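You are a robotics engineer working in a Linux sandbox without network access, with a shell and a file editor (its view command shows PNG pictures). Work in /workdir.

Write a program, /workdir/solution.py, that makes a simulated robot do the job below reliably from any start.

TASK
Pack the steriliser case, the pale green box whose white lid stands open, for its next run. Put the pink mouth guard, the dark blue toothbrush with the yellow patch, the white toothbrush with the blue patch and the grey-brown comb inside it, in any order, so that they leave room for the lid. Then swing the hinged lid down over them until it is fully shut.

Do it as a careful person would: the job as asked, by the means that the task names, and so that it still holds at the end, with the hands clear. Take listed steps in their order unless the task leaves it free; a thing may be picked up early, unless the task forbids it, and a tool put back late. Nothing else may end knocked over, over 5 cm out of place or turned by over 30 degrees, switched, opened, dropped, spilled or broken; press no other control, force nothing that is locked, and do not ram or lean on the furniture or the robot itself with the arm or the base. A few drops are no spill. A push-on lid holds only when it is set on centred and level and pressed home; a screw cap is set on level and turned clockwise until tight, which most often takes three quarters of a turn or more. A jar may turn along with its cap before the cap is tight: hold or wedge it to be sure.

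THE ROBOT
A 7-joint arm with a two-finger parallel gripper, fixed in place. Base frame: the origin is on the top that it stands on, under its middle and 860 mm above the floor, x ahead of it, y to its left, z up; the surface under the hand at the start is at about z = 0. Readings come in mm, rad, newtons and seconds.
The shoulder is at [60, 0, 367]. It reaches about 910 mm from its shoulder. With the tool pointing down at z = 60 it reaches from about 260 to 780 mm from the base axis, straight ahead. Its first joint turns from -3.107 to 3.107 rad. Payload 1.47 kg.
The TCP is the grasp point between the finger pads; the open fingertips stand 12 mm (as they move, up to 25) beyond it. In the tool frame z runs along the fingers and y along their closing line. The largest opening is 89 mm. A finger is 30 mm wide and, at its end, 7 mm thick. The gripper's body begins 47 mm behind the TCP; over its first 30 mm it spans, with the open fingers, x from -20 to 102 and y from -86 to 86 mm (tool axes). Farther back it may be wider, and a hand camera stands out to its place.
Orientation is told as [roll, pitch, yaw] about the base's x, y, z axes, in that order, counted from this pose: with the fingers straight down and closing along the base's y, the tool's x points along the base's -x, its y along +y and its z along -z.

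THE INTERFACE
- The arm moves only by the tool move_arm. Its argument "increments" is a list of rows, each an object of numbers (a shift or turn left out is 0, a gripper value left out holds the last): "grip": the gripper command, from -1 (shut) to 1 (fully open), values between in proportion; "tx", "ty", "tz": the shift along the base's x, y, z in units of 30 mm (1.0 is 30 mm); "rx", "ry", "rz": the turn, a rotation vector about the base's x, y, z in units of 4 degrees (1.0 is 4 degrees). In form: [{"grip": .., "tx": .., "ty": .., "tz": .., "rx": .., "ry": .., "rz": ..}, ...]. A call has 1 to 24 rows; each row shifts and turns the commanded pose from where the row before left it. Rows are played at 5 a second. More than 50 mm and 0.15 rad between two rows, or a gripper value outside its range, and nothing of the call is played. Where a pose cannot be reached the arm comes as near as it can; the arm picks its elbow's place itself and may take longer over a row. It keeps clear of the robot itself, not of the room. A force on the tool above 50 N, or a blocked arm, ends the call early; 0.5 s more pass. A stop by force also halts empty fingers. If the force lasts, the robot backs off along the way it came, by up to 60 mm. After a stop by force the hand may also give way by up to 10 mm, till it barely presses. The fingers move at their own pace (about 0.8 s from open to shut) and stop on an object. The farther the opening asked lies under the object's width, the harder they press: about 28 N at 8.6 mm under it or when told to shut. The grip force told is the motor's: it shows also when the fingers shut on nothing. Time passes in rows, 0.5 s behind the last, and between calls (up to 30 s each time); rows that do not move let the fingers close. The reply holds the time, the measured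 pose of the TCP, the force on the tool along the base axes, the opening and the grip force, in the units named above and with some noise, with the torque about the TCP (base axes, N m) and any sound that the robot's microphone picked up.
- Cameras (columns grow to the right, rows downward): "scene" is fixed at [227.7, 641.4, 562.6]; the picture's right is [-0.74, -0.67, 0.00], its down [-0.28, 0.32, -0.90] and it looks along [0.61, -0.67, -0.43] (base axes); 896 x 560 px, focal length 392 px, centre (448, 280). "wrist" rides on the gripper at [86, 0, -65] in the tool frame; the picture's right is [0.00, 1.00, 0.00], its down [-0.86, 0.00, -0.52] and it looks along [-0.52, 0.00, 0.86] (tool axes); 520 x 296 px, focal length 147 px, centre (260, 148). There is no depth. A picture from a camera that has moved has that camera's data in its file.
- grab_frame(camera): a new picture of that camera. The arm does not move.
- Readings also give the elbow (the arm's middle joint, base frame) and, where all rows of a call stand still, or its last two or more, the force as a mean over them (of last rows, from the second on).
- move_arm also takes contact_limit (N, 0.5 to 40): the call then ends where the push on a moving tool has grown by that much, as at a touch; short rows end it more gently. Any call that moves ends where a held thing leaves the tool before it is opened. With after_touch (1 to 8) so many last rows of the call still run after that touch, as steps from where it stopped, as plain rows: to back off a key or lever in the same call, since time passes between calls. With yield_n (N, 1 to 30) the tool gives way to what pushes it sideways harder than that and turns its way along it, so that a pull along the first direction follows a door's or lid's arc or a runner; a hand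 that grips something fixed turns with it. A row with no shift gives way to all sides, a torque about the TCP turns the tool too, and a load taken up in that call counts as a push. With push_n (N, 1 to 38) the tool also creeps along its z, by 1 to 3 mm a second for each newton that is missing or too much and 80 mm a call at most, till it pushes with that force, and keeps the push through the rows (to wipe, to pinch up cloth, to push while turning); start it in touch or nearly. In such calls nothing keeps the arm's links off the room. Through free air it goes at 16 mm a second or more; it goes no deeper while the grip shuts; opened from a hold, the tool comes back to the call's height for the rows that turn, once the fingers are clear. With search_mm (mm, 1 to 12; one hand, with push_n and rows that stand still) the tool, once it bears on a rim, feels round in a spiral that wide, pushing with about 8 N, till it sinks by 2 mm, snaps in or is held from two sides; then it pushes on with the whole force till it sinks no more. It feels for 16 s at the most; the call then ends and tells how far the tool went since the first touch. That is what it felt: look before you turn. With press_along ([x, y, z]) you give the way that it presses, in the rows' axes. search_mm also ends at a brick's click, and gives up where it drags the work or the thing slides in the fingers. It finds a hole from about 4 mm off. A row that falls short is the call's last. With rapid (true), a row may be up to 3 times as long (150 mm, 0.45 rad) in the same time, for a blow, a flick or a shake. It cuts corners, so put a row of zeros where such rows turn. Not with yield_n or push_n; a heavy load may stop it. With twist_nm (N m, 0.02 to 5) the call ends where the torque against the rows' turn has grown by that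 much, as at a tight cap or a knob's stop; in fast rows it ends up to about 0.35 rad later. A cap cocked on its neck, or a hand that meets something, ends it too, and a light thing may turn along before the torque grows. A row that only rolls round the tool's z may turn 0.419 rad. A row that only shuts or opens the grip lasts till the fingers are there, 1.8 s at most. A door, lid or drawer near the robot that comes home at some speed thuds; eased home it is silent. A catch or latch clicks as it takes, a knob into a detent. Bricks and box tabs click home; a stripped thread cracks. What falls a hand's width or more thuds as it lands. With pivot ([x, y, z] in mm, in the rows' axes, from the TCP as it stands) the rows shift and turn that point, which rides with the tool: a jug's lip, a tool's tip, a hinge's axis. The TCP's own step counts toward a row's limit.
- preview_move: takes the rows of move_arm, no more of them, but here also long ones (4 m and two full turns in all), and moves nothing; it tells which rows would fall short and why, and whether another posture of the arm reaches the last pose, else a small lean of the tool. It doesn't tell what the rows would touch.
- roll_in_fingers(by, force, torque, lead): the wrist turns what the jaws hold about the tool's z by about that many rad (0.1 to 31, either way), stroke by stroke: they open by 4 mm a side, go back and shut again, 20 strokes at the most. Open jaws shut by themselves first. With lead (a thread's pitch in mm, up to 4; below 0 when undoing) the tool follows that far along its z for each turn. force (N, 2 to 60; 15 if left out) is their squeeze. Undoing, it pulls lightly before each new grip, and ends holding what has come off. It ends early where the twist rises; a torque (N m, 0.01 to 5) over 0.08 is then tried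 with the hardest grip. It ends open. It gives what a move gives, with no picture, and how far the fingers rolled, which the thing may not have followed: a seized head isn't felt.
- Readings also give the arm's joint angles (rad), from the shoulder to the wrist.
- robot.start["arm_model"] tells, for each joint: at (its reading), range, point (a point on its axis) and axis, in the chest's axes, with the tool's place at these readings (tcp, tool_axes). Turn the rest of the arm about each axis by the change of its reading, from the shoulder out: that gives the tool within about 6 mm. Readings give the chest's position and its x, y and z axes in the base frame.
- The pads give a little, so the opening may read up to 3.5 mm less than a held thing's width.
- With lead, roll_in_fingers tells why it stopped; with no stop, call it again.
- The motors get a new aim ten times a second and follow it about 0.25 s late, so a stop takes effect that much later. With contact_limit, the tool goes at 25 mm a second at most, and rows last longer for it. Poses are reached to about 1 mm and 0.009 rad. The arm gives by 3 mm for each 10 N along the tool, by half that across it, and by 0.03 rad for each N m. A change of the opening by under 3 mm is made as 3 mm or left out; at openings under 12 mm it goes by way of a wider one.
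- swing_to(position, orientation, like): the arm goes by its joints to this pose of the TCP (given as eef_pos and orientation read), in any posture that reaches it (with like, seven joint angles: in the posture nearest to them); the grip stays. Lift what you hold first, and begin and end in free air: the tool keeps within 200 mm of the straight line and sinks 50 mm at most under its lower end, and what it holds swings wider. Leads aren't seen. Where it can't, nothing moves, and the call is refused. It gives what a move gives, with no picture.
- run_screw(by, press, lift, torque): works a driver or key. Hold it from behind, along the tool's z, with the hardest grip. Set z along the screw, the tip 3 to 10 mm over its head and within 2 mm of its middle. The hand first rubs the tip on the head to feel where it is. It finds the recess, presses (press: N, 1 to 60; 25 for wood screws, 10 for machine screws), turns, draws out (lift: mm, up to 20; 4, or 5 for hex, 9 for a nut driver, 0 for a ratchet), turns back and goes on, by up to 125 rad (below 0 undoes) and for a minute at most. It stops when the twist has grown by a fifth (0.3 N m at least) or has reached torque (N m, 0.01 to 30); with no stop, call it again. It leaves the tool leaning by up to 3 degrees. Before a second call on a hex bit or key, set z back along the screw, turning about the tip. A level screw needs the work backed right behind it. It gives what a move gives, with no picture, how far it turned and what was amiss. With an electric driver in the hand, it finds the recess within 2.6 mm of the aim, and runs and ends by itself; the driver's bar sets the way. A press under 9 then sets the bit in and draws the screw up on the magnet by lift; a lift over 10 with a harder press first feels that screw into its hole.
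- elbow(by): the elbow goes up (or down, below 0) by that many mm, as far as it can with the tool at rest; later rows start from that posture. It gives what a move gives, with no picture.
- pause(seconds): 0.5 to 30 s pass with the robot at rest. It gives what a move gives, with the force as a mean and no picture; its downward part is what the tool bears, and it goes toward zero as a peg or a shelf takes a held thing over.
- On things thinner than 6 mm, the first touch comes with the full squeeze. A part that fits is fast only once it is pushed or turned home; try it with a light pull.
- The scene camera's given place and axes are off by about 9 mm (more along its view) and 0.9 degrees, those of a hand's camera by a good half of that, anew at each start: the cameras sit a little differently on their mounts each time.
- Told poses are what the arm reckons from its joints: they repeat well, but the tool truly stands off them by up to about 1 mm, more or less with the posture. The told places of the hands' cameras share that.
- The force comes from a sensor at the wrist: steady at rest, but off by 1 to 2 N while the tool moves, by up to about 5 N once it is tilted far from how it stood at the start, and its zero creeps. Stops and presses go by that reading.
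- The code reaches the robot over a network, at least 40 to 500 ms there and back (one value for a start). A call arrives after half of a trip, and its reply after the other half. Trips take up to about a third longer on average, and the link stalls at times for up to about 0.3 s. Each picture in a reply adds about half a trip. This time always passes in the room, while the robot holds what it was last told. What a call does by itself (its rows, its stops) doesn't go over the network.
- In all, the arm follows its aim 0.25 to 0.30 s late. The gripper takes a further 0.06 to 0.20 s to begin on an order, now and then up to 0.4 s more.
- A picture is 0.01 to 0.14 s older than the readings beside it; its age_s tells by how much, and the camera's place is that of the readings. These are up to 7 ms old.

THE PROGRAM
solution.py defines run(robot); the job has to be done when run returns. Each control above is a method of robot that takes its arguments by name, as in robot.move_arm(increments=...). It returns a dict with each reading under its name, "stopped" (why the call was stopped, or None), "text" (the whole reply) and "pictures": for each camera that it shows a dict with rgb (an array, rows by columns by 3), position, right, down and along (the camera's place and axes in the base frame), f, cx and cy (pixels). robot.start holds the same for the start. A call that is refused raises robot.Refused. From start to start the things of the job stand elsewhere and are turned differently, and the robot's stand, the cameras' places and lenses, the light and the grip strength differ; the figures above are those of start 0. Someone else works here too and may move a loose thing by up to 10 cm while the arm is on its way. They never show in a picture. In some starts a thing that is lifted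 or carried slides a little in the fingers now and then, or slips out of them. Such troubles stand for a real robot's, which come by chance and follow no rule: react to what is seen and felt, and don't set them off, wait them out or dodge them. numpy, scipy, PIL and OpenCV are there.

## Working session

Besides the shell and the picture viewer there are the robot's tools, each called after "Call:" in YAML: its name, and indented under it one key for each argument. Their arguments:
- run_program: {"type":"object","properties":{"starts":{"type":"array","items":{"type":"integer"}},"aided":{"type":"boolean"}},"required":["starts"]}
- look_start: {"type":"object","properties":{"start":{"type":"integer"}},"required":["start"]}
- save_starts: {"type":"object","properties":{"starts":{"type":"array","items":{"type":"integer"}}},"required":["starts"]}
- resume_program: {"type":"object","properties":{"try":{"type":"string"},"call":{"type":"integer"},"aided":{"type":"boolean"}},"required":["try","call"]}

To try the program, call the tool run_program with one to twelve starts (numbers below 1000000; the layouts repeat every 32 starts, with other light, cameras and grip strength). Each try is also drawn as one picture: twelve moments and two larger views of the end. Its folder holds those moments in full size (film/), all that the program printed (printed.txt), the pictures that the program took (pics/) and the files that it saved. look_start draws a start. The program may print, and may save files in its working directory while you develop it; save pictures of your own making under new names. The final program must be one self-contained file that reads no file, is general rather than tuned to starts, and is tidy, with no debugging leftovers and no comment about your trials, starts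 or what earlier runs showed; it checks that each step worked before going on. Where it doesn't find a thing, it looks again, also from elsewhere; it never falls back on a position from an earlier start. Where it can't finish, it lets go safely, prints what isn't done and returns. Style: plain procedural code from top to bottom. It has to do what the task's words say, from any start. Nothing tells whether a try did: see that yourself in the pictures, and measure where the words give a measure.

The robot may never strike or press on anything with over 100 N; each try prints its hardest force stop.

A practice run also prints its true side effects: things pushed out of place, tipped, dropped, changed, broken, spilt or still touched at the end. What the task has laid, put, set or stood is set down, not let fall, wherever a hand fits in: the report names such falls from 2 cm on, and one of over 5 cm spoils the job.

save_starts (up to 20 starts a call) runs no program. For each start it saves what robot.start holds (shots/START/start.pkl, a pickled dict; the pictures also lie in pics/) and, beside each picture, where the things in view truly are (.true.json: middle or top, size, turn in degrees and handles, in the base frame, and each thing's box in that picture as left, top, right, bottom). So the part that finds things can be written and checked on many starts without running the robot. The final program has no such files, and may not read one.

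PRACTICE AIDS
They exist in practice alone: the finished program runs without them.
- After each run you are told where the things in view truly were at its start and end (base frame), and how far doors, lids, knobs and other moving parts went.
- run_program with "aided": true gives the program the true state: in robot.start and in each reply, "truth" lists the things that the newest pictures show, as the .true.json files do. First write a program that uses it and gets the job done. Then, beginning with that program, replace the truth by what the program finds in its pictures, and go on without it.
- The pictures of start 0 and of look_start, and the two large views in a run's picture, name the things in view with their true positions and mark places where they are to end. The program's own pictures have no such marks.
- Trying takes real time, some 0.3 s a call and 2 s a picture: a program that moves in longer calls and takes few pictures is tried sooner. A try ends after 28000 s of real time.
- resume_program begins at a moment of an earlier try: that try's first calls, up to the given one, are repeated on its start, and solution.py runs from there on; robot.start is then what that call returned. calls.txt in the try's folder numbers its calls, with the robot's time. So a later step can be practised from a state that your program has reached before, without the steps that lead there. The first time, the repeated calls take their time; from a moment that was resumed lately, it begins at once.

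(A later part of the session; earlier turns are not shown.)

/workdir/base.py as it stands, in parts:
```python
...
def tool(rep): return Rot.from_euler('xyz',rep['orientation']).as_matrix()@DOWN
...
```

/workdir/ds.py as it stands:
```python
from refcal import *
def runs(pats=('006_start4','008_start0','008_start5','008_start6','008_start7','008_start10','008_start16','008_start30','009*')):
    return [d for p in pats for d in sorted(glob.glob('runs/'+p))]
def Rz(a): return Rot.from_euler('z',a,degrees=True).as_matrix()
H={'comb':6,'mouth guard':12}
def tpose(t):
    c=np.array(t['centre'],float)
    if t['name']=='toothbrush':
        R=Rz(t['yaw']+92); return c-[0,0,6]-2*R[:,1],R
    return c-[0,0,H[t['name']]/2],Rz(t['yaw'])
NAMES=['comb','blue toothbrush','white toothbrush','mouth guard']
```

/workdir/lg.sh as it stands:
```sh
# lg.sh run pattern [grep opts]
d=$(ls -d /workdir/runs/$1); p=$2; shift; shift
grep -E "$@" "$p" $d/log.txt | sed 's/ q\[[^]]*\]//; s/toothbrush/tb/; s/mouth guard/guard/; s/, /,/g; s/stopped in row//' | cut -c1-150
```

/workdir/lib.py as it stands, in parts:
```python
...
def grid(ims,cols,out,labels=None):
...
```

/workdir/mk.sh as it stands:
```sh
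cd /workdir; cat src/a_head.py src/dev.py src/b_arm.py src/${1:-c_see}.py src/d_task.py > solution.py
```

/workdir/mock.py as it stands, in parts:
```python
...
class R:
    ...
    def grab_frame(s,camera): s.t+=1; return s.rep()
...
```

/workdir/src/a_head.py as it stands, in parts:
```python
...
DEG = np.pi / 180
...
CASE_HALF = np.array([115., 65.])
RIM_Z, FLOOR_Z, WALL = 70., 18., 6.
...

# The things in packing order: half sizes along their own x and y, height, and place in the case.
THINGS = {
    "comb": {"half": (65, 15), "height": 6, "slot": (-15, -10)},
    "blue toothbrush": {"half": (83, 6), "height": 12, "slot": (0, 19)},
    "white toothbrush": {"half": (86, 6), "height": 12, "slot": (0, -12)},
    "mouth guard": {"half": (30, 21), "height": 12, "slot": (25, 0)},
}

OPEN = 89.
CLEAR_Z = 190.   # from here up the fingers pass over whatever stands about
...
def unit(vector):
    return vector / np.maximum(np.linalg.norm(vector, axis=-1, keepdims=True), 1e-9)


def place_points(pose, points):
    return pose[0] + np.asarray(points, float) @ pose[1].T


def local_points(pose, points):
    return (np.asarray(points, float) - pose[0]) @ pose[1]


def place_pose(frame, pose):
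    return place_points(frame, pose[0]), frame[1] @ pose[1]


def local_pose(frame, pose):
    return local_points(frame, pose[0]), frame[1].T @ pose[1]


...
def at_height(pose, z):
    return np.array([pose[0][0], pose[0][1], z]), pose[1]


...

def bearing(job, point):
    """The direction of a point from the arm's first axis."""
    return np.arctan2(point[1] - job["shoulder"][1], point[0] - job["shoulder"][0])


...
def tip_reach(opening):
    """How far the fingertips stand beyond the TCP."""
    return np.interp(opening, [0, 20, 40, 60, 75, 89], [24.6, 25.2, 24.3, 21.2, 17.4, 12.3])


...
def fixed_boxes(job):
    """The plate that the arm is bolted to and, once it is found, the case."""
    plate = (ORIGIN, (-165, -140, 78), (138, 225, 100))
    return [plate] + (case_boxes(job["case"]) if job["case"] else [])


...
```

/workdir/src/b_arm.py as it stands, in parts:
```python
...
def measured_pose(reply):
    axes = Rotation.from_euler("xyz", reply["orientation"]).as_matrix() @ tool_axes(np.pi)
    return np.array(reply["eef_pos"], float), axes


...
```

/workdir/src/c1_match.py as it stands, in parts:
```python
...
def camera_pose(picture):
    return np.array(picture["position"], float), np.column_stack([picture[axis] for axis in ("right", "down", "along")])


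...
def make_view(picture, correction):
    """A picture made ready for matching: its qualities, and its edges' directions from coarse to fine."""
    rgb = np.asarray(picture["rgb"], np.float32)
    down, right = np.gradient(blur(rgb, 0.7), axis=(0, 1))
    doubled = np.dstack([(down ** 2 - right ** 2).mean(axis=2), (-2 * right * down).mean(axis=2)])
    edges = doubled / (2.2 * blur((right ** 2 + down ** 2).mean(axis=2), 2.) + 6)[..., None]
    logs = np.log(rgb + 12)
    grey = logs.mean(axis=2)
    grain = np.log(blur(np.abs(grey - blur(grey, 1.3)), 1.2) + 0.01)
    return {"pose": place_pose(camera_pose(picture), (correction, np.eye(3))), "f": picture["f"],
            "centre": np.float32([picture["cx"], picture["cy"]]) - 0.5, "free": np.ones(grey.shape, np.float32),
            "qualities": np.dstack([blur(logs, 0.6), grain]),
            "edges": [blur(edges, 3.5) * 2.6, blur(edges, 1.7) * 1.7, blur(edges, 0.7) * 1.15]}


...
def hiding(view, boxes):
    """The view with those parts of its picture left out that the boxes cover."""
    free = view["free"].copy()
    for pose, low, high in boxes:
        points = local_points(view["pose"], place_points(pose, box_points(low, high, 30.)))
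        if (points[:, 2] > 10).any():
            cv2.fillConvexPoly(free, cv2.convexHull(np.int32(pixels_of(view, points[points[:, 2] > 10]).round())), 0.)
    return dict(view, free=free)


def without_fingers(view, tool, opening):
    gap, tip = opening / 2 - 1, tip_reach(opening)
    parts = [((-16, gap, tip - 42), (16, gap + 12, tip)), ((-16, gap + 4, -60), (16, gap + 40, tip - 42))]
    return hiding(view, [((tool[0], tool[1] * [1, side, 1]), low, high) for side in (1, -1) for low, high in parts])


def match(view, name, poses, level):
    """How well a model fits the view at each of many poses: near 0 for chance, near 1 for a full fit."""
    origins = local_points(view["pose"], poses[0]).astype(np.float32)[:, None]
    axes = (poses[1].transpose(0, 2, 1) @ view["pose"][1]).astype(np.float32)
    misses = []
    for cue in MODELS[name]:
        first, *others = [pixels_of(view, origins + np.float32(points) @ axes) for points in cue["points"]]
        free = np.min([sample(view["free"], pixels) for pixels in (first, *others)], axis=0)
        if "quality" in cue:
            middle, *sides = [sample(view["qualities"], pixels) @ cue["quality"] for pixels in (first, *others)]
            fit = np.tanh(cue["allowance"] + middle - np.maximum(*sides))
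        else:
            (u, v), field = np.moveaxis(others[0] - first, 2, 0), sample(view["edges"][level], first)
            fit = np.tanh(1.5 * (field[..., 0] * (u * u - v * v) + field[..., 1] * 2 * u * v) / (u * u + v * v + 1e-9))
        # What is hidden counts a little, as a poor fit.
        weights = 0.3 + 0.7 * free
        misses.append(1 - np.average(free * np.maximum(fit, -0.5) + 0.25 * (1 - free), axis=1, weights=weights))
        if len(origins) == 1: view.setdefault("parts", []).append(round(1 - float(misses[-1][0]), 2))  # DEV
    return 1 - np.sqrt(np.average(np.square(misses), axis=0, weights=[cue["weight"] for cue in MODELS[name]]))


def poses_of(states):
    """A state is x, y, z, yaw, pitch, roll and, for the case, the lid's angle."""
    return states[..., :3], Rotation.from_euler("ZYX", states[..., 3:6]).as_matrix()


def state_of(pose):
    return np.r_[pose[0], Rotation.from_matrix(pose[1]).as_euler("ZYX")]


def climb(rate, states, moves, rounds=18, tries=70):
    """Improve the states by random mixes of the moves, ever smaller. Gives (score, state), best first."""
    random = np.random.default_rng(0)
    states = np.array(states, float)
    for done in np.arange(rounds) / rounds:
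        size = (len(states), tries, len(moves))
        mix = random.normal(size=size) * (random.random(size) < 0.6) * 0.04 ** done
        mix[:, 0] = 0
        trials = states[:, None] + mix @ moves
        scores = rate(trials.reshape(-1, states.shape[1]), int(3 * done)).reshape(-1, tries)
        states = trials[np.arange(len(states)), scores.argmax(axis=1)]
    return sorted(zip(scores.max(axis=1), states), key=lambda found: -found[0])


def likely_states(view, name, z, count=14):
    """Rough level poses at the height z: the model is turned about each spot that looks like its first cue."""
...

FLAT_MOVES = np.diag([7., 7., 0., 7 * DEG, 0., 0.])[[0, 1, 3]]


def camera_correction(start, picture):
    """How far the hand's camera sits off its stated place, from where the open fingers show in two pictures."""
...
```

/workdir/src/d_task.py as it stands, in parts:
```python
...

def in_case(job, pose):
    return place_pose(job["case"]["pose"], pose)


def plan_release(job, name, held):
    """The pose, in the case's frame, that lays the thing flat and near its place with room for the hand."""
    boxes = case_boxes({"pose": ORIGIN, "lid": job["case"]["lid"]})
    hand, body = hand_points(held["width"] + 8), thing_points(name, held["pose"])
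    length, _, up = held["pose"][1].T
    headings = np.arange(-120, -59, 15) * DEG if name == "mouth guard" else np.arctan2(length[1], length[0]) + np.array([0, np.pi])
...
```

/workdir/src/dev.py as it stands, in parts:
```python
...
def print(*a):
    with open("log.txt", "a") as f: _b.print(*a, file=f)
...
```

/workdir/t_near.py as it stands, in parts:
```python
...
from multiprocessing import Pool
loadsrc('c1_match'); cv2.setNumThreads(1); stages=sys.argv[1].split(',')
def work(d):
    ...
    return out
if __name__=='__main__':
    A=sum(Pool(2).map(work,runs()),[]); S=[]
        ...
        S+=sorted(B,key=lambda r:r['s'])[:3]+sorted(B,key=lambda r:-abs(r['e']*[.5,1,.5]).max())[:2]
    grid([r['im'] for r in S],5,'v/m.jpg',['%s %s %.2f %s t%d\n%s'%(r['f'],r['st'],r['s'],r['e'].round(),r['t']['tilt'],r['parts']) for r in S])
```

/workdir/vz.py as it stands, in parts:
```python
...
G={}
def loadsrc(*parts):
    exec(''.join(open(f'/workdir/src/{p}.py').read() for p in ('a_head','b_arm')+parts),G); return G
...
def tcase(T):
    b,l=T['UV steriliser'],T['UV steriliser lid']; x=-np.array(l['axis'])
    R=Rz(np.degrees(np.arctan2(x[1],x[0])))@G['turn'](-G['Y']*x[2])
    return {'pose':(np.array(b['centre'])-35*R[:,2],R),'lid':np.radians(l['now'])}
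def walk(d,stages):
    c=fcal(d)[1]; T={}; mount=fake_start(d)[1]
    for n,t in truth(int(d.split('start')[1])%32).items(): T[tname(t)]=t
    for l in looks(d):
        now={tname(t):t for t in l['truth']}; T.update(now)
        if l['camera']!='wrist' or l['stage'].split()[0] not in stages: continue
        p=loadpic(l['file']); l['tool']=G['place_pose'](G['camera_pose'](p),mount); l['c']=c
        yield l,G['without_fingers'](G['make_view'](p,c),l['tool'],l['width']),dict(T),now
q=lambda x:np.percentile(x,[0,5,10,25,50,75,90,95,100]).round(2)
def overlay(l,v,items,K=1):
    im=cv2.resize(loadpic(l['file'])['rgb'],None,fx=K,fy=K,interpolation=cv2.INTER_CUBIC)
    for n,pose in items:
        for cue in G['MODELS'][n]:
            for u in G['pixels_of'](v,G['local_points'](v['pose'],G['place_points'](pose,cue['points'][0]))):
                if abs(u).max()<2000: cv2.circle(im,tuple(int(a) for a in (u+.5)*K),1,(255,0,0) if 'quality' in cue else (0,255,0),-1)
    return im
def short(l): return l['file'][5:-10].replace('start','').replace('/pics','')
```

View /workdir/v/m.jpg

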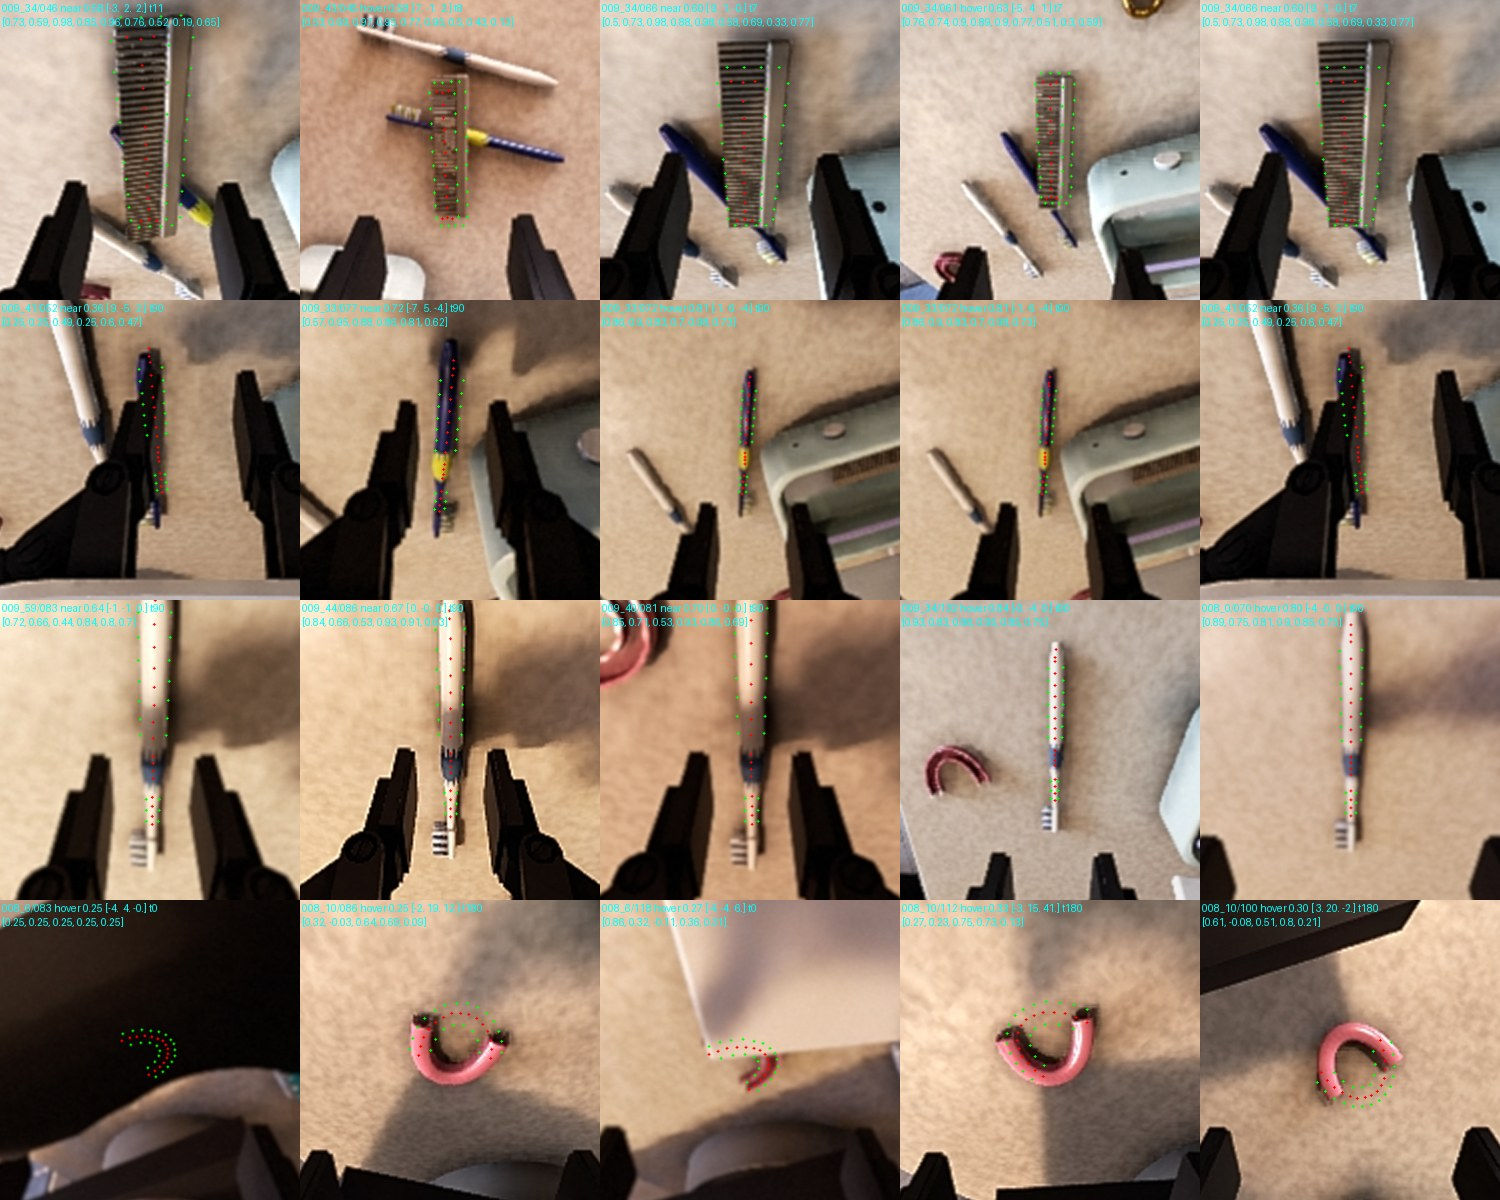

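```bash
cd /workdir
cat runs/009_start33/printed.txt | head -20; python tl.py 009_start33 009_start34 009_start41 009_start43 009_start57 009_start59 | cut -c1-220
```

```text
runs/009_start33
  029 36 lifted comb  | comb (199, 371, 44, -132, 0, 41, 47)
  035 55 carry comb  | comb (485, 162, 105, 131, 0, 102, 109) inhand [-1.  1. 23.]
  045 71 laid comb  | comb (472, 149, 21, 131, 0, 18, 24)
  059 90 lifted blue toothbrush  | blue  (376, 321, 45, -53, 89, 38, 53)
  067 98 lost blue toothbrush  | blue  (416, 286, 6, -68, 90, -1, 12)
  082 116 lifted blue toothbrush  | UV st (457, 155, 35, 131, 0, 0, 70) | blue  (417, 286, 46, -58, 89, 38, 53) | lid (100.2,)
  087 127 carry blue toothbrush  | blue  (470, 168, 109, -127, 90, 102, 116) inhand [-56.   3.  22.]
  095 143 laid blue toothbrush  | blue  (446, 144, 24, -140, 90, 17, 30) | comb (474, 150, 21, 131, 0, 18, 24) | lid (100.3,)
  114 168 lost white toothbrush  | white (298, 321, 6, -48, 90, -1, 12)
  127 185 lifted white toothbrush  | white (293, 317, 46, -48, 90, 39, 53)
  133 198 carry white toothbrush  | white (479, 172, 109, -137, 90, 102, 116) inhand [-11.  -3.  20.]
  141 213 laid white toothbrush  | white (470, 167, 28, -139, 90, 17, 38)
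  154 233 lifted mouth guard  | mouth (218, 131, 46, -79, 1, 40, 53)
  160 245 carry mouth guard  | mouth (457, 188, 109, -93, 0, 103, 115) inhand [ 4.  7. 19.]
  168 258 laid mouth guard  | mouth (424, 172, 31, -110, 16, 18, 44) | blue  (446, 144, 24, -141, 90, 17, 30) | white (470, 167, 28, -138, 90, 17, 38)
  186 299 end  | lid (-0.0,)
runs/009_start34
  030 37 lifted comb  | comb (388, 565, 43, -106, 0, 40, 47)
  039 54 lost comb  | blue  (383, 313, 6, -47, 90, -1, 12) | comb (436, 350, 13, -171, 11, 0, 25)
  056 77 lost comb  | blue  (384, 312, 6, 136, 90, -1, 13) | comb (443, 321, 9, -161, 7, 0, 19)
  076 100 lost comb  | UV st (458, 162, 38, 129, 2, 0, 76) | blue  (383, 314, 6, -47, 90, -1, 12) | comb (447, 314, 3, -156, 0, 0, 6) | lid (105.0,)
  088 118 lifted comb  | blue  (367, 345, 6, -49, 90, -1, 12) | comb (447, 314, 43, -156, 1, 40, 47)
  093 129 carry comb  | comb (485, 166, 110, 129, 1, 105, 114) inhand [-40.   0.  22.]
  101 145 laid comb  | comb (476, 158, 24, 129, 2, 20, 29)
  114 165 lifted blue toothbrush  | blue  (366, 346, 44, -49, 90, 37, 50) | white (314, 335, 6, -46, 90, -1, 12)
  119 176 carry blue toothbrush  | blue  (470, 176, 113, -115, 89, 104, 121) inhand [-10.  -4.  23.]
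  128 193 laid blue toothbrush  | UV st (457, 162, 38, 129, 2, 0, 76) | blue  (446, 153, 27, 19, 88, 18, 36) | comb (479, 161, 25, 129, 2, 20, 29)
  140 212 lifted white toothbrush  | white (312, 336, 45, -46, 90, 39, 52)
  146 226 carry white toothbrush  | white (476, 182, 112, -135, 91, 104, 121) inhand [-13.  -3.  20.]
  154 241 laid white toothbrush  | UV st (458, 162, 38, 129, 2, 0, 76) | blue  (444, 152, 27, 20, 88, 18, 35) | white (471, 173, 31, -139, 91, 18, 43) | comb (480, 162, 24, 129, 2, 20, 29)
  166 263 lifted mouth guard  | mouth (237, 386, 46, -30, 0, 40, 52)
  171 279 carry mouth guard  | mouth (466, 204, 112, -67, 2, 105, 118) inhand [ 5.  6. 16.]
  178 293 laid mouth guard  | mouth (441, 181, 40, -67, 11, 30, 50)
  197 336 end  | mouth (440, 181, 40, -67, 11, 30, 50) | UV st (457, 162, 38, 130, 2, 0, 76) | blue  (444, 152, 27, 21, 88, 18, 35) | white (470, 173, 31, -138, 91, 18, 43) | comb (480, 162, 24, 130, 2, 20, 29) | lid (-0
runs/009_start41
  029 31 lifted comb  | comb (367, 463, 43, 59, 0, 40, 46)
  034 45 carry comb  | comb (490, 199, 106, -16, 0, 103, 110) inhand [-0. -0. 23.]
  043 60 laid comb  | comb (485, 182, 21, -16, 0, 18, 24) | lid (100.8,)
  052 72 near blue toothbrush  | blue  (312, 287, 6, -49, 90, -1, 12)
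  064 88 lifted blue toothbrush  | blue  (304, 287, 46, -49, 90, 40, 53)
  069 99 carry blue toothbrush  | blue  (476, 199, 113, -122, 87, 101, 125) inhand [-11.  -3.  23.]
  078 116 laid blue toothbrush  | blue  (464, 162, 24, -111, 90, 17, 30) | comb (487, 187, 21, -19, 0, 18, 24)
  090 134 lifted white toothbrush  | white (314, 335, 46, -54, 89, 38, 53)
  096 146 carry white toothbrush  | white (477, 205, 108, -110, 90, 101, 115) inhand [-12.  -3.  20.]
  104 160 laid white toothbrush  | white (474, 196, 28, -106, 90, 17, 38) | comb (488, 187, 21, -19, 0, 18, 24) | lid (100.9,)
  117 178 lifted mouth guard  | mouth (178, 355, 46, 71, 1, 40, 52)
  123 195 carry mouth guard  | mouth (450, 210, 109, 104, 0, 103, 115) inhand [-6. -7. 16.]
  131 208 laid mouth guard  | mouth (446, 186, 37, 106, 9, 26, 49)
  150 248 end  | mouth (445, 185, 37, 106, 9, 26, 49) | UV st (469, 177, 35, 164, 0, 0, 70) | blue  (463, 161, 24, -111, 90, 17, 30) | white (473, 195, 28, -106, 90, 17, 38) | comb (487, 186, 21, -19, 0, 18, 24) | lid (-
runs/009_start43
  031 39 lifted comb  | comb (702, 7, 43, -91, 0, 40, 46)
  040 54 lost comb  | blue  (542, -49, 6, -87, 90, -1, 12) | comb (521, -68, 11, -75, 8, 0, 22)
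  054 70 lifted comb  | blue  (542, -48, 6, -91, 90, -1, 12) | comb (524, -80, 52, -75, 9, 41, 64)
  060 87 carry comb  | UV st (473, -302, 40, -87, 2, 0, 79) | comb (444, -287, 116, -85, 7, 109, 124) inhand [-1. -0. 26.] | lid (104.9,)
  070 102 laid comb  | comb (466, -290, 25, -87, 2, 19, 31)
  083 121 lifted blue toothbrush  | blue  (543, -47, 45, -91, 90, 38, 52)
  090 139 carry blue toothbrush  | blue  (453, -300, 115, -107, 92, 106, 124) inhand [-11.  -3.  20.]
  099 154 laid blue toothbrush  | blue  (490, -299, 28, -153, 92, 19, 38) | comb (461, -289, 25, -87, 2, 19, 31) | lid (105.0,)
  112 172 lifted white toothbrush  | white (508, 14, 45, -92, 90, 39, 52)
  118 190 carry white toothbrush  | white (451, -302, 114, -165, 92, 104, 123) inhand [-13.  -3.  20.]
  126 204 laid white toothbrush  | UV st (473, -302, 39, -87, 2, 0, 79) | blue  (490, -299, 28, -153, 92, 18, 38) | white (462, -302, 34, -163, 92, 25, 43)
  139 223 lifted mouth guard  | mouth (272, 86, 46, -34, 0, 40, 52)
  146 245 carry mouth guard  | mouth (448, -326, 114, 138, 2, 106, 121) inhand [ 6. -7. 18.]
  154 258 laid mouth guard  | mouth (494, -319, 37, 164, 17, 22, 52) | blue  (490, -299, 28, -152, 92, 18, 37) | white (462, -302, 34, -160, 92, 25, 43) | comb (461, -289, 25, -87, 2, 19, 30)
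  173 298 end  | mouth (495, -318, 37, 163, 17, 22, 51) | UV st (474, -301, 39, -88, 2, 0, 78) | blue  (491, -299, 28, -154, 92, 18, 37) | white (463, -301, 34, -165, 92, 25, 43) | comb (462, -288, 25, -88, 2, 19, 30) | 
runs/009_start57
  030 44 lifted comb  | comb (467, -337, 42, -47, 0, 39, 45)
  038 69 carry comb  | comb (69, -456, 109, -131, 2, 104, 114) inhand [-0.  1. 24.]
  047 86 laid comb  | comb (82, -469, 24, -131, 1, 19, 28) | lid (103.1,)
  061 108 lifted blue toothbrush  | blue  (315, -382, 46, -140, 90, 39, 53)
  067 129 carry blue toothbrush  | blue  (64, -469, 114, -69, 92, 105, 122) inhand [-12.  -3.  20.]
  076 147 laid blue toothbrush  | UV st (77, -485, 38, -131, 2, 0, 76) | blue  (90, -495, 27, 157, 91, 18, 35) | comb (78, -467, 24, -131, 2, 19, 29) | lid (104.1,)
  089 168 lifted white toothbrush  | white (334, -314, 46, -139, 90, 39, 52)
  096 189 carry white toothbrush  | white (62, -470, 112, 161, 92, 103, 121) inhand [-12.  -3.  20.]
  104 206 laid white toothbrush  | UV st (77, -485, 38, -131, 1, 0, 76) | blue  (90, -495, 27, 155, 91, 18, 35) | white (72, -479, 32, 147, 91, 24, 41) | comb (80, -469, 24, -131, 1, 19, 28) | lid (104.2,)
  123 237 lost mouth guard  | mouth (201, -59, 6, 11, 0, 0, 12)
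  141 267 lost mouth guard  | mouth (177, -73, 6, 31, 0, 0, 12)
  154 288 lifted mouth guard  | mouth (192, -82, 46, 31, 0, 40, 52)
  161 312 carry mouth guard  | mouth (54, -497, 113, -161, 2, 105, 120) inhand [-5. -7. 25.]
  169 327 laid mouth guard  | mouth (89, -523, 32, -155, 16, 17, 48) | UV st (77, -485, 38, -131, 2, 0, 76) | blue  (90, -495, 27, 158, 91, 18, 35) | white (72, -478, 33, 148, 91, 24, 41) | comb (80, -469, 24, -131, 2, 1
  188 373 end  | mouth (89, -524, 33, -155, 14, 18, 48) | UV st (77, -485, 38, -132, 1, 0, 76) | blue  (90, -495, 27, 152, 91, 19, 34) | white (72, -478, 32, 142, 90, 25, 39) | comb (81, -469, 24, -132, 1, 19, 28) | lid 
runs/009_start59
  030 38 lifted comb  | comb (447, 586, 43, 122, 0, 40, 47)
  037 59 carry comb  | comb (466, 161, 113, 51, 7, 103, 124) inhand [-2. -1. 27.]
  046 75 laid comb  | comb (481, 152, 21, 51, 0, 18, 24)
  060 94 lifted blue toothbrush  | blue  (381, 314, 45, -47, 90, 39, 52)
  065 105 carry blue toothbrush  | blue  (460, 151, 110, -40, 90, 102, 118) inhand [-13.  -3.  20.]
  074 121 laid blue toothbrush  | blue  (486, 130, 24, -42, 90, 17, 30) | comb (477, 154, 21, 51, 0, 18, 24)
  087 142 lifted white toothbrush  | white (314, 336, 46, -47, 90, 39, 52)
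  093 154 carry white toothbrush  | white (457, 153, 109, -41, 90, 102, 115) inhand [-11.  -4.  20.]
  101 170 laid white toothbrush  | blue  (488, 128, 24, -42, 90, 17, 30) | white (466, 145, 28, -39, 90, 17, 38) | lid (100.2,)
  114 192 lifted mouth guard  | mouth (99, 297, 46, 67, 0, 40, 52)
  121 213 carry mouth guard  | mouth (443, 131, 109, 54, 0, 103, 115) inhand [ 5. -7. 18.]
  129 228 laid mouth guard  | mouth (466, 112, 36, 56, 12, 23, 49) | blue  (487, 128, 24, -38, 90, 17, 30)
  148 270 end  | UV st (480, 134, 35, -129, 0, 0, 70) | comb (478, 154, 21, 51, 0, 18, 24) | lid (-0.0,)
```

```bash
cd /workdir && cat runs/013_start44/log.txt runs/013_start44/printed.txt 2>/dev/null | cut -c1-200 | head -30; sh lg.sh 009_start33 'lower comb|height|lid' | head -30; sh lg.sh 009_start34 'grasp' | head -24
```

```text
62.8 [('liser', [458.0, 109.0, 38.0], 2, None), ('comb', [487.0, 115.0, 110.0], 2, None), ('r lid', [387.0, 58.0, 147.0], None, 103.7), (' plug', [422.0, -4.0, 22.0], 7, None)]
   t68 None p[476, 104, 55] e0.5 w30.0 F[-0.2, -0.1, 0.2] q[-0.0, 0.5, 0.2, 2.4, -0.4, 0.3, -1.7]  
67.8 [('liser', [458.0, 109.0, 38.0], 2, None), ('comb', [476.0, 104.0, 33.0], 2, None), ('r lid', [387.0, 58.0, 147.0], None, 103.7), (' plug', [422.0, -4.0, 22.0], 7, None)]
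79.2 [('liser', [458.0, 109.0, 38.0], 2, None), ('comb', [476.0, 104.0, 33.0], 2, None), ('r lid', [387.0, 58.0, 147.0], None, 103.7), (' plug', [422.0, -4.0, 22.0], 7, None)]
   t84 None p[476, 104, 47] e4.0 w30.0 F[0.0, -0.3, 0.5] q[-0.0, 0.5, 0.2, 2.4, -0.4, 0.3, -1.6]  TOUCH
83.5 [('liser', [458.0, 109.0, 38.0], 2, None), ('comb', [476.0, 103.0, 25.0], 2, None), ('r lid', [387.0, 58.0, 147.0], None, 103.7), (' plug', [422.0, -4.0, 22.0], 7, None)]
   t86 None p[476, 104, 47] e0.1 w38.1 F[-0.1, -0.2, 0.1] q[-0.0, 0.5, 0.2, 2.4, -0.4, 0.3, -1.6]  
85.5 [('liser', [458.0, 109.0, 38.0], 2, None), ('comb', [476.0, 103.0, 24.0], 2, None), ('r lid', [387.0, 58.0, 147.0], None, 103.7), (' plug', [422.0, -4.0, 22.0], 7, None)]
   t92 None p[471, 109, 274] e0.9 w38.1 F[-0.3, -0.1, 0.2] q[-0.1, -0.1, 0.4, 2.3, 0.0, 0.9, -2.0]  
   t93 None p[470, 109, 284] e1.0 w38.1 F[-0.4, -0.3, 0.1] q[-0.1, -0.1, 0.4, 2.3, 0.0, 0.9, -2.0]  
   t98 None p[494, -77, 289] e1.0 w38.1 F[-0.1, 0.1, 0.2] q[-0.5, -0.2, 0.3, 2.4, 0.1, 0.8, -0.1]  
97.5 [('liser', [458.0, 109.0, 38.0], 2, None), ('comb', [476.0, 103.0, 24.0], 2, None), ('r lid', [387.0, 58.0, 147.0], None, 103.7), (' plug', [422.0, -4.0, 22.0], 7, None)]
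108.9 [('liser', [458.0, 109.0, 38.0], 2, None), ('comb', [476.0, 103.0, 24.0], 2, None), ('r lid', [387.0, 58.0, 147.0], None, 103.7), (' plug', [422.0, -4.0, 22.0], 7, None)]
120.3 [('liser', [458.0, 109.0, 38.0], 2, None), ('comb', [476.0, 103.0, 24.0], 2, None), ('r lid', [387.0, 58.0, 147.0], None, 103.7), (' plug', [422.0, -4.0, 22.0], 7, None)]
131.7 [('liser', [458.0, 109.0, 38.0], 2, None), ('comb', [476.0, 103.0, 24.0], 2, None), ('r lid', [387.0, 58.0, 147.0], None, 103.7), (' plug', [422.0, -4.0, 22.0], 7, None)]
   t60 lower comb p[472,149,72] e0.6 w30.0 F[-0.1,-0.4,-0.4]  
   t65 lower comb p[473,149,43] e5.6 w30.0 F[-0.2,0.1,0.5]  TOUCH
  height comb -0.4 [0.0,0.01,0.01]
   t66 lower comb p[473,149,43] e0.0 w38.8 F[-0.1,0.2,0.1]  
   t68 lower comb p[486,160,129] e0.8 w38.8 F[-0.1,0.1,-0.1]  
   t70 lower comb p[486,160,190] e0.5 w38.8 F[-0.2,0.1,0.0]  
   t72 lower comb p[486,160,190] e0.4 w88.5 F[-0.1,0.1,-0.1]  
  height blue tb 5.7 [-0.05,0.02,0.0]
  height white tb 5.7 [-0.04,-0.02,0.01]
  height guard 16.4 [0.03,0.06,0.01]
   t263 lid p[457,154,265] e0.7 w88.8 F[0.1,0.1,-0.2]  
   t264 lid p[457,155,265] e0.4 w50.0 F[-0.1,0.0,-0.1]  
   t266 lid p[383,90,265] e0.5 w50.0 F[0.0,0.1,-0.1]  
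   t269 lid p[383,90,224] e0.5 w50.0 F[0.0,0.0,0.0]  
   t276 lid p[480,175,157] e0.7 w50.0 F[0.2,0.3,-0.3]  
   t281 lid p[500,193,103] e0.7 w50.0 F[0.8,0.3,0.2]  
   t287 lid p[502,195,90] e1.5 w50.0 F[0.5,0.0,-0.1] ['heard: thud'] 
   t288 lid p[512,203,94] e0.4 w50.0 F[0.3,-0.2,0.1]  
   t291 lid p[488,182,125] e1.0 w50.0 F[-0.1,-0.1,-0.4]  
   t292 lid p[488,182,125] e0.5 w0.0 F[-0.1,-0.1,-0.3]  
   t296 lid p[488,182,106] e7.6 w0.0 F[-0.2,-0.3,0.6]  TOUCH
  lid top 80.9
   t297 lid p[488,182,220] e0.3 w0.0 F[0.0,-0.2,-0.1]  
   t299 lid p[488,182,220] e0.4 w88.5 F[0.1,0.0,-0.1]  
  grasp comb ([0.0,0.0],0,3,0,0,188) 0.2 twist 14
  grasp comb ([0.0,0.0],0,3,0,0,188) -5.8 twist 14
   t34 grasp comb p[389,565,25] e0.5 w48.4 F[-0.1,0.1,0.1]  
   t36 grasp comb p[389,566,26] e0.3 w29.9 F[0.0,0.1,0.8]  
   t38 grasp comb p[389,566,66] e0.9 w29.9 F[0.1,-0.2,-0.2]  
  grasp comb ([0.0,0.0],0,3,-8,-3,12) 3.7 twist -34
   t68 grasp comb p[440,352,39] e0.7 w48.0 F[-0.4,0.2,0.3]  
   t70 grasp comb p[440,352,40] e1.1 w0.0 F[-1.3,-0.9,6.2]  
   t72 grasp comb p[440,352,39] e0.5 w47.5 F[-0.3,0.0,0.3]  
   t73 grasp comb p[444,355,78] e0.9 w47.5 F[-0.4,0.0,0.2]  
  grasp comb ([-20.0,0.0],0,3,-8,0,15) 9.3 twist -20
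  grasp comb ([-20.0,0.0],0,3,-8,0,15) 3.3 twist -20
   t92 grasp comb p[465,329,33] e0.7 w48.4 F[-0.5,0.0,0.4]  
   t94 grasp comb p[466,329,34] e1.3 w0.0 F[0.0,0.1,0.4]  STOP  2: the force on the tool passed its limit at 50 N (the readings are from after the sto
   t95 grasp comb p[466,329,34] e1.4 w48.4 F[-0.2,0.1,0.3]  
   t97 grasp comb p[470,331,75] e1.4 w48.4 F[-0.4,0.1,-0.1]  
  grasp comb ([-40.0,0.0],0,3,0,0,27) 10.2 twist -14
   t115 grasp comb p[484,330,25] e0.4 w48.4 F[-0.3,0.1,0.3]  
   t116 grasp comb p[484,331,26] e0.3 w29.9 F[-0.3,0.6,1.6]  
   t118 grasp comb p[484,330,65] e1.0 w29.9 F[-0.1,-0.1,0.1]  
  grasp blue tb ([12.0,0.0],0,0,0,0,13) 12.4 twist -5
  grasp blue tb ([12.0,0.0],0,0,0,0,13) 6.4 twist -5
   t162 grasp blue tb p[377,352,29] e2.8 w30.4 F[-0.1,0.6,0.7]  TOUCH
   t164 grasp blue tb p[376,352,28] e0.9 w11.2 F[-0.4,0.2,0.1]  
```

```bash
cd /workdir && python - <<'E'
import re
s=open('src/c1_match.py').read()
old=s[s.index("def without_fingers"):s.index("def match(")]
new='''def without_hand(view, tool, opening):
    gap, tip = opening / 2 - 1, tip_reach(opening)
    parts = [((-16, gap, tip - 42), (16, gap + 12, tip)), ((-16, gap + 4, -60), (16, gap + 40, tip - 42)),
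             ((-20, 0, -60), (22, 50, -41))]
    return hiding(view, [((tool[0], tool[1] * [1, side, 1]), low, high) for side in (1, -1) for low, high in parts])


'''
s=s.replace(old,new); open('src/c1_match.py','w').write(s)
s=open('vz.py').read().replace("G['without_fingers'](G['make_view'](p,c),l['tool'],l['width'])","dict(G['without_hand'](G['make_view'](p,c),l['tool'],l['width']),tool=l['tool'])"); open('vz.py','w').write(s)
E
cat >> src/c1_match.py <<'E'
def fit_thing(view, name, states, moves, ground=0.):
    """(score, state) near each of the states, best first. Lying aslant or off the ground counts as less likely."""
    def rate(states, level):
        slant = np.abs(states[:, 4:6]) @ THINGS[name]["half"]
        states[:, 2] = np.maximum(states[:, 2], ground + slant)
        return match(view, name, poses_of(states), level) - 0.001 * (states[:, 2] - ground + slant)

    return climb(rate, states, moves)


def fit_held(view, name, pose):
    """The best (score, pose in the tool's frame) of a thing that may have slid along the pads or tipped in them."""
    def poses(states):
        turns, pad = Rotation.from_rotvec(states[:, 2:] * Y).as_matrix(), 20 * Z
        return pad + turns @ (pose[0] - pad) + states[:, :1] * np.cross(pose[1][:, 2], Y) + states[:, 1:2] * Y, turns @ pose[1]

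    def rate(states, level):
        return match(view, name, place_pose(view["tool"], poses(states)), level) - np.abs(states) @ [0.002, 0.005, 0.3]

    score, state = climb(rate, [(slide, 0, 0) for slide in range(-30, 31, 10)], np.diag([5, 1, 4 * DEG]))[0]
    return score, tuple(part[0] for part in poses(state[None]))


E
cat > t_held.py <<'E'
from vz import *
from multiprocessing import Pool
loadsrc('c1_match'); cv2.setNumThreads(1)
def work(d):
    out=[]; rng=np.random.default_rng(1)
    for l,v,T,now in walk(d,['near','hover','lifted','carry']):
        st,n=l['stage'].split(' ',1)
        if st in('near','hover'): R0=tpose(T[n])[1]; flip=T[n]['tilt']>150; continue
        if flip or l['width']<5: continue
        c=G['local_points'](l['tool'],np.array(T[n]['centre'],float))
        if st=='lifted':
            R=l['tool'][1].T@R0
            if n!='mouth guard':
                z=G['unit'](R[:,2]*[1,0,1]); y=np.array([0,np.sign(R[1,1]),0.]); R=np.column_stack([np.cross(y,z),y,z])
        try: o=c-R[:,2]*G['THINGS'][n]['height']/2
        except: continue
        if 'brush' in n: o[1]=0
        off=rng.uniform(-15,15)
        s,p=G['fit_held'](v,n,(o+off*np.cross(R[:,2],[0,1,0]),R))
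        e=np.r_[p[0]-o,np.degrees(Rot.from_matrix(p[1]@R.T).as_rotvec()[1])]
        P=G['place_pose'](l['tool'],p); v['parts']=[]; G['match'](v,n,(P[0][None],P[1][None]),2)
        im=overlay(l,v,[(n,P)],2)[150:590,420:620]
        out.append(dict(s=s,e=e,n=n,im=im,f=short(l),st=st,t=T[n],parts=v['parts'],off=off))
    return out
if __name__=='__main__':
    A=sum(Pool(2).map(work,runs(sys.argv[1:] or ['009*'])),[]); S=[]
    for n in NAMES:
        B=[r for r in A if r['n']==n]; E=np.array([r['e'] for r in B])
        print(n,len(B),q([r['s'] for r in B]),E.mean(0).round(1),E.std(0).round(1),abs(E).max(0).round(1))
        S+=sorted(B,key=lambda r:r['s'])[:1]+sorted(B,key=lambda r:-abs(r['e']).max())[:3]
    grid([r['im'] for r in S],8,'v/m.jpg',['%s %s %.2f\n%s t%d o%d\n%s'%(r['f'],r['st'],r['s'],r['e'].round(),r['t']['tilt'],r['off'],str(r['parts']).replace('0.','.').replace(',','')) for r in S])
E
export OMP_NUM_THREADS=1; python t_held.py
```

```text
comb 28 [0.48 0.5  0.53 0.56 0.61 0.68 0.7  0.72 0.72] [ 0.  -0.4  0.2  0.4] [7.6 0.7 0.9 1.6] [34.2  2.   4.7  7.4]
blue toothbrush 25 [0.38 0.4  0.43 0.48 0.49 0.51 0.52 0.54 0.55] [-1.9 -0.1 -0.1 -0.3] [4.2 0.9 0.5 0.8] [9.4 2.9 2.6 3.5]
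white toothbrush 24 [0.21 0.25 0.32 0.38 0.45 0.48 0.5  0.53 0.54] [ 1.4 -0.9 -0.2 -0.8] [2.7 0.9 0.3 1.5] [7.9 2.8 1.  5.6]
mouth guard 23 [0.45 0.45 0.47 0.53 0.57 0.61 0.63 0.63 0.64] [ 1.5  0.1 -0.2 -2.7] [3.7 1.5 1.5 4.6] [10.8  3.6  6.1 16.6]
```

View /workdir/v/m.jpg

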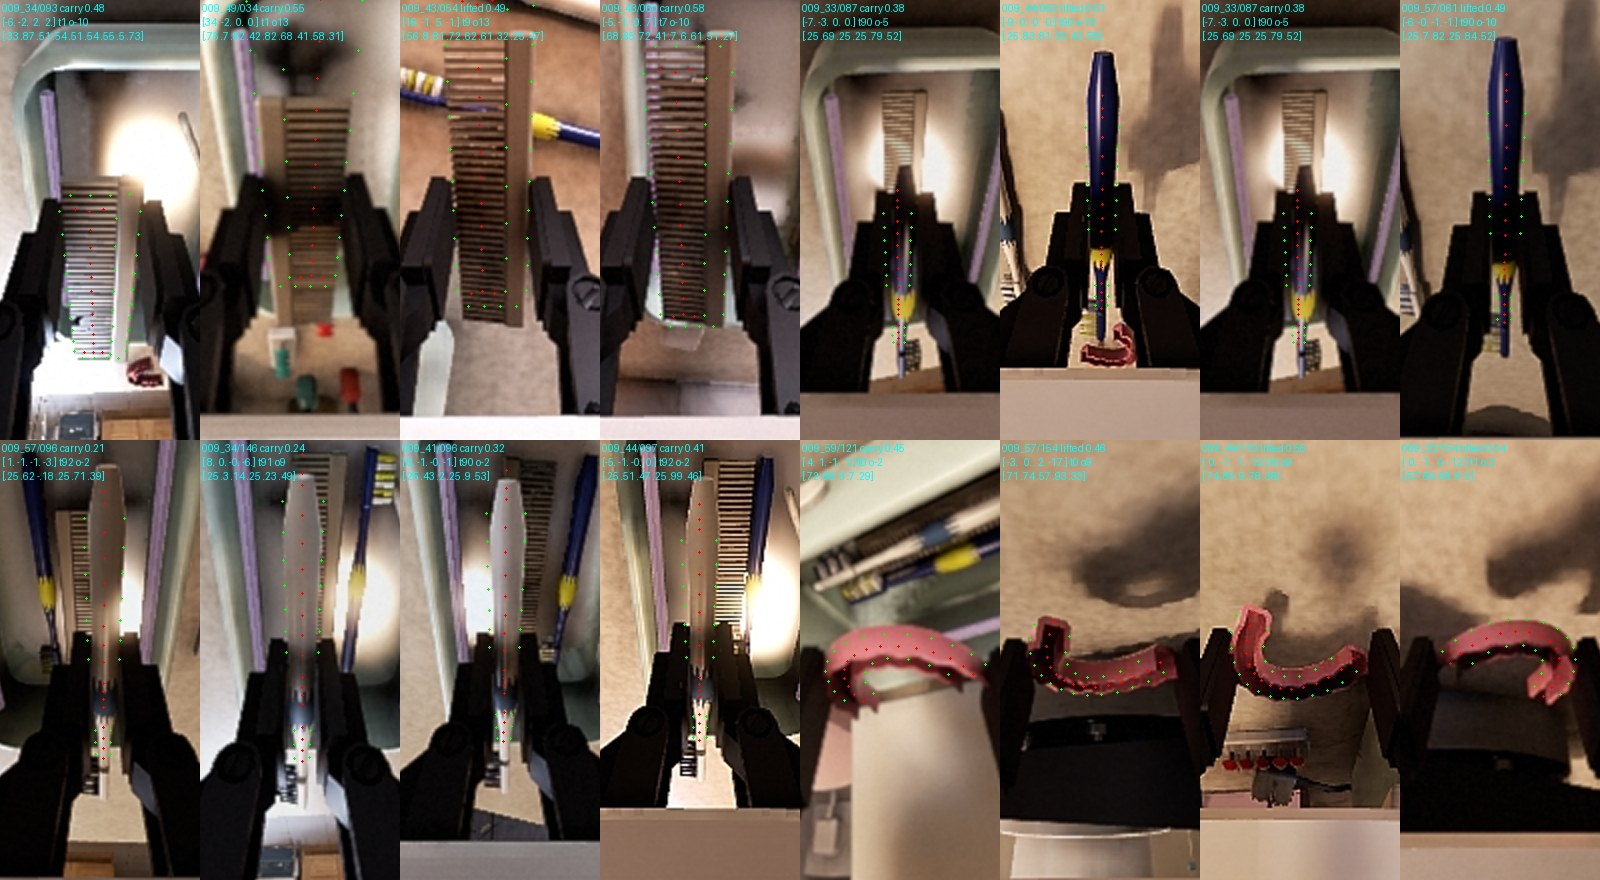

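```bash
cd /workdir && python - <<'E'
s=open('src/c1_match.py').read()
s=s.replace("[0.002, 0.005, 0.3]","[0.0025, 0.005, 0.5]")
s=s.replace('''FLAT_MOVES = np.diag([7., 7., 0., 7 * DEG, 0., 0.])[[0, 1, 3]]


''','')
old=s[s.index("def fit_thing"):s.index("def fit_held")]
new='''def fit_thing(view, name, states, ground, aslant):
    """(score, state) near each of the states. Only with aslant may the thing lean or lie above the ground."""
    def rate(states, level):
        slant = np.abs(states[:, 4:6]) @ THINGS[name]["half"]
        states[:, 2] = np.maximum(states[:, 2], ground + 0.8 * slant)
        return match(view, name, poses_of(states), level) - 0.02 * np.log1p((states[:, 2] - ground + slant) / 8)

    moves = np.diag([7., 7., 0., 7 * DEG, 0., 0.])[[0, 1, 3]]
    fits = climb(rate, states, moves)
    for _, state in fits[:4] if aslant else []:
        nearer = np.r_[12 * unit(view["pose"][0] - state[:3]), 0, 0, 0]
        fits += climb(rate, [state] * 2, np.vstack([moves / 2, nearer, np.eye(6)[4:] * 7 * DEG]), 30)
    return fits


'''
s=s.replace(old,new); open('src/c1_match.py','w').write(s)
s=open('src/a_head.py').read()
old=s[s.index("# The things in packing"):s.index("OPEN = 89.")]
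new='''# The things in packing order: half sizes along their own x and y, height, place in the case,
# and how well a picture has to match for the thing to count as seen.
THINGS = {
    "comb": {"half": (65, 15), "height": 6, "slot": (0, -10), "sure": 0.72},
    "blue toothbrush": {"half": (83, 6), "height": 12, "slot": (0, 19), "sure": 0.56},
    "white toothbrush": {"half": (86, 6), "height": 12, "slot": (0, -12), "sure": 0.62},
    "mouth guard": {"half": (30, 21), "height": 12, "slot": (25, 0), "sure": 0.57},
}

'''
s=s.replace(old,new); open('src/a_head.py','w').write(s)
E
cat > src/c2_see.py <<'E'
# ---------------------------------------------------------------- looking for things

def look(job):
    """A new view from the hand's camera. The first ones with open jaws also tell where the camera truly sits."""
    start, picture = job["robot"].start, job["robot"].grab_frame(camera="wrist")["pictures"]["wrist"]
    if job["camera"][0] < 0.72 and job["reply"]["width"] > OPEN - 2:
        job["camera"] = max(job["camera"], camera_correction(start, picture), key=score_of)
        print("  camera", np.round(job["camera"][0], 2), job["camera"][1].round(1))  # DEV
    tool = place_pose(camera_pose(picture), local_pose(camera_pose(start["pictures"]["wrist"]), measured_pose(start)))
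    return dict(without_hand(make_view(picture, job["camera"][1]), tool, job["reply"]["width"]), tool=tool)


def sight(job, view, name):
    """The likeliest (margin, pose) of a thing in the view. With a margin above 0 it counts as seen."""
    known, aslant = job["seen"].get(name), name in job["handled"]
    floor = place_points(job["case"]["pose"], FLOOR_Z * Z)[2]
    grounds = [(0., fixed_boxes(job) + [(job["case"]["pose"], (*-CASE_HALF, 0), (*CASE_HALF, RIM_Z))])]
    if aslant:
        grounds += [(floor, fixed_boxes(job)), (RIM_Z, [])]
    sights = []
    for ground, boxes in grounds:
        shown = hiding(view, boxes)
        states = likely_states(shown, name, ground)
        if known:
            states = np.vstack([states, state_of(at_height(known, ground)) * [1, 1, 1, 1, 0, 0]])
        for score, state in fit_thing(shown, name, states, ground, aslant):
            inside = within_walls(job, state[:3])
            score += (0.08 if inside else 0.) if ground == (floor if inside else 0.) else -0.04
            if known:
                score += 0.06 * np.exp(-np.sum((state[:2] - known[0][:2]) ** 2) / 120 ** 2)
            sights.append((score - THINGS[name]["sure"], poses_of(state)))
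    return max(sights, key=score_of)
E
python - <<'E'
s=open('/workdir/src/a_head.py').read()
s=s.replace('''def bearing(job, point):''','''def in_case(job, pose):
    return place_pose(job["case"]["pose"], pose)


def within_walls(job, points):
    return bool(np.all(np.abs(local_points(job["case"]["pose"], points)[..., :2]) < CASE_HALF))


def bearing(job, point):''')
open('/workdir/src/a_head.py','w').write(s)
s=open('/workdir/src/c1_match.py').read()
s=s.replace('''def climb(''','''def score_of(found):
    return found[0]


def climb(''').replace("key=lambda found: -found[0])","key=score_of, reverse=True)")
open('/workdir/src/c1_match.py','w').write(s)
E
cat > t_laid.py <<'E'
from vz import *
from multiprocessing import Pool
loadsrc('c1_match','c2_see'); cv2.setNumThreads(1); stages=sys.argv[1].split(',')
def work(d):
    out=[]; rng=np.random.default_rng(1); lost=set()
    for l,v,T,now in walk(d,stages+['lost']):
        st,n=l['stage'].split(' ',1)
        if st=='lost': lost.add(n)
        if st not in stages or (st!='laid' and n not in lost) or T['UV steriliser']['tilt']>5: continue
        o,R=tpose(T[n]); job={'case':tcase(T),'handled':{n},'seen':{n:(o+rng.normal(size=3)*20,R@Rz(rng.normal()*15))}}
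        t=time.time(); s,P=G['sight'](job,v,n); t=time.time()-t
        e=(P[0]-o)@P[1]
        v['parts']=[]; G['match'](v,n,(P[0][None],P[1][None]),2)
        im=overlay(l,v,[(n,P)],2); u=G['pixels_of'](v,G['local_points'](v['pose'],o))*2
        im=cv2.getRectSubPix(im,(300,300),tuple(map(float,np.clip(u,0,[1030,590]))))
        out.append(dict(s=s,e=e,n=n,im=im,f=short(l),st=st,t=T[n],parts=v['parts'],dt=t))
    return out
if __name__=='__main__':
    A=sum(Pool(2).map(work,runs()),[]); S=[]; print(q([r['dt'] for r in A]))
    for n in NAMES:
        B=[r for r in A if r['n']==n]; ok=[r for r in B if abs(r['e']).max()<30]; E=np.array([r['e'] for r in ok])
        if not ok: continue
        print(n,len(B),q([r['s'] for r in ok]),E.mean(0).round(1),E.std(0).round(1),'false',[round(float(r['s']),2) for r in B if abs(r['e']).max()>=30])
        S+=sorted(B,key=lambda r:r['s'])[:3]+sorted(B,key=lambda r:-abs(r['e']).max())[:2]
    grid([r['im'] for r in S],5,'v/m.jpg',['%s %s %.2f %s t%d\n%s'%(r['f'],r['st'],r['s'],r['e'].round(),r['t']['tilt'],r['parts']) for r in S])
E
export OMP_NUM_THREADS=1; python t_laid.py lost,hover,near; cp v/m.jpg v/m2.jpg; python t_laid.py laid
```

```text
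[0.98 1.   1.01 1.02 1.05 2.1  2.18 2.2  2.26]
comb 18 [-0.09 -0.03 -0.02 -0.01  0.07  0.12  0.18  0.2   0.21] [1.2 1.7 1.9] [8.9 5.5 7.8] false []
blue toothbrush 7 [0.22 0.22 0.22 0.27 0.34 0.36 0.38 0.38 0.38] [-1.1  3.1  2.1] [2.1 7.9 4.8] false []
white toothbrush 3 [0.21 0.21 0.22 0.23 0.25 0.27 0.27 0.28 0.28] [ 0.6 -1.1  0.3] [1.3 2.4 0.4] false []
mouth guard 20 [0.2  0.21 0.23 0.25 0.28 0.34 0.36 0.36 0.37] [-0.6 -0.   1.1] [2.6 3.5 2.3] false []
[0.87 0.89 0.9  0.91 0.93 1.04 1.93 2.   2.19]
comb 18 [0.1  0.11 0.11 0.12 0.14 0.16 0.18 0.19 0.2 ] [-0.6 -0.3  0.3] [3.3 1.2 2.2] false [-0.08, -0.05]
blue toothbrush 20 [0.07 0.14 0.19 0.35 0.38 0.4  0.45 0.46 0.46] [-0.  -1.3 -0.3] [1.6 3.  1.3] false []
white toothbrush 20 [0.03 0.08 0.17 0.24 0.35 0.4  0.4  0.41 0.42] [-1.5  0.8 -1.7] [5.6 3.3 5.6] false []
mouth guard 17 [0.04 0.11 0.15 0.23 0.32 0.36 0.39 0.4  0.41] [-0.2  0.3 -5.4] [4.5 6.4 6.9] false [0.16]
```

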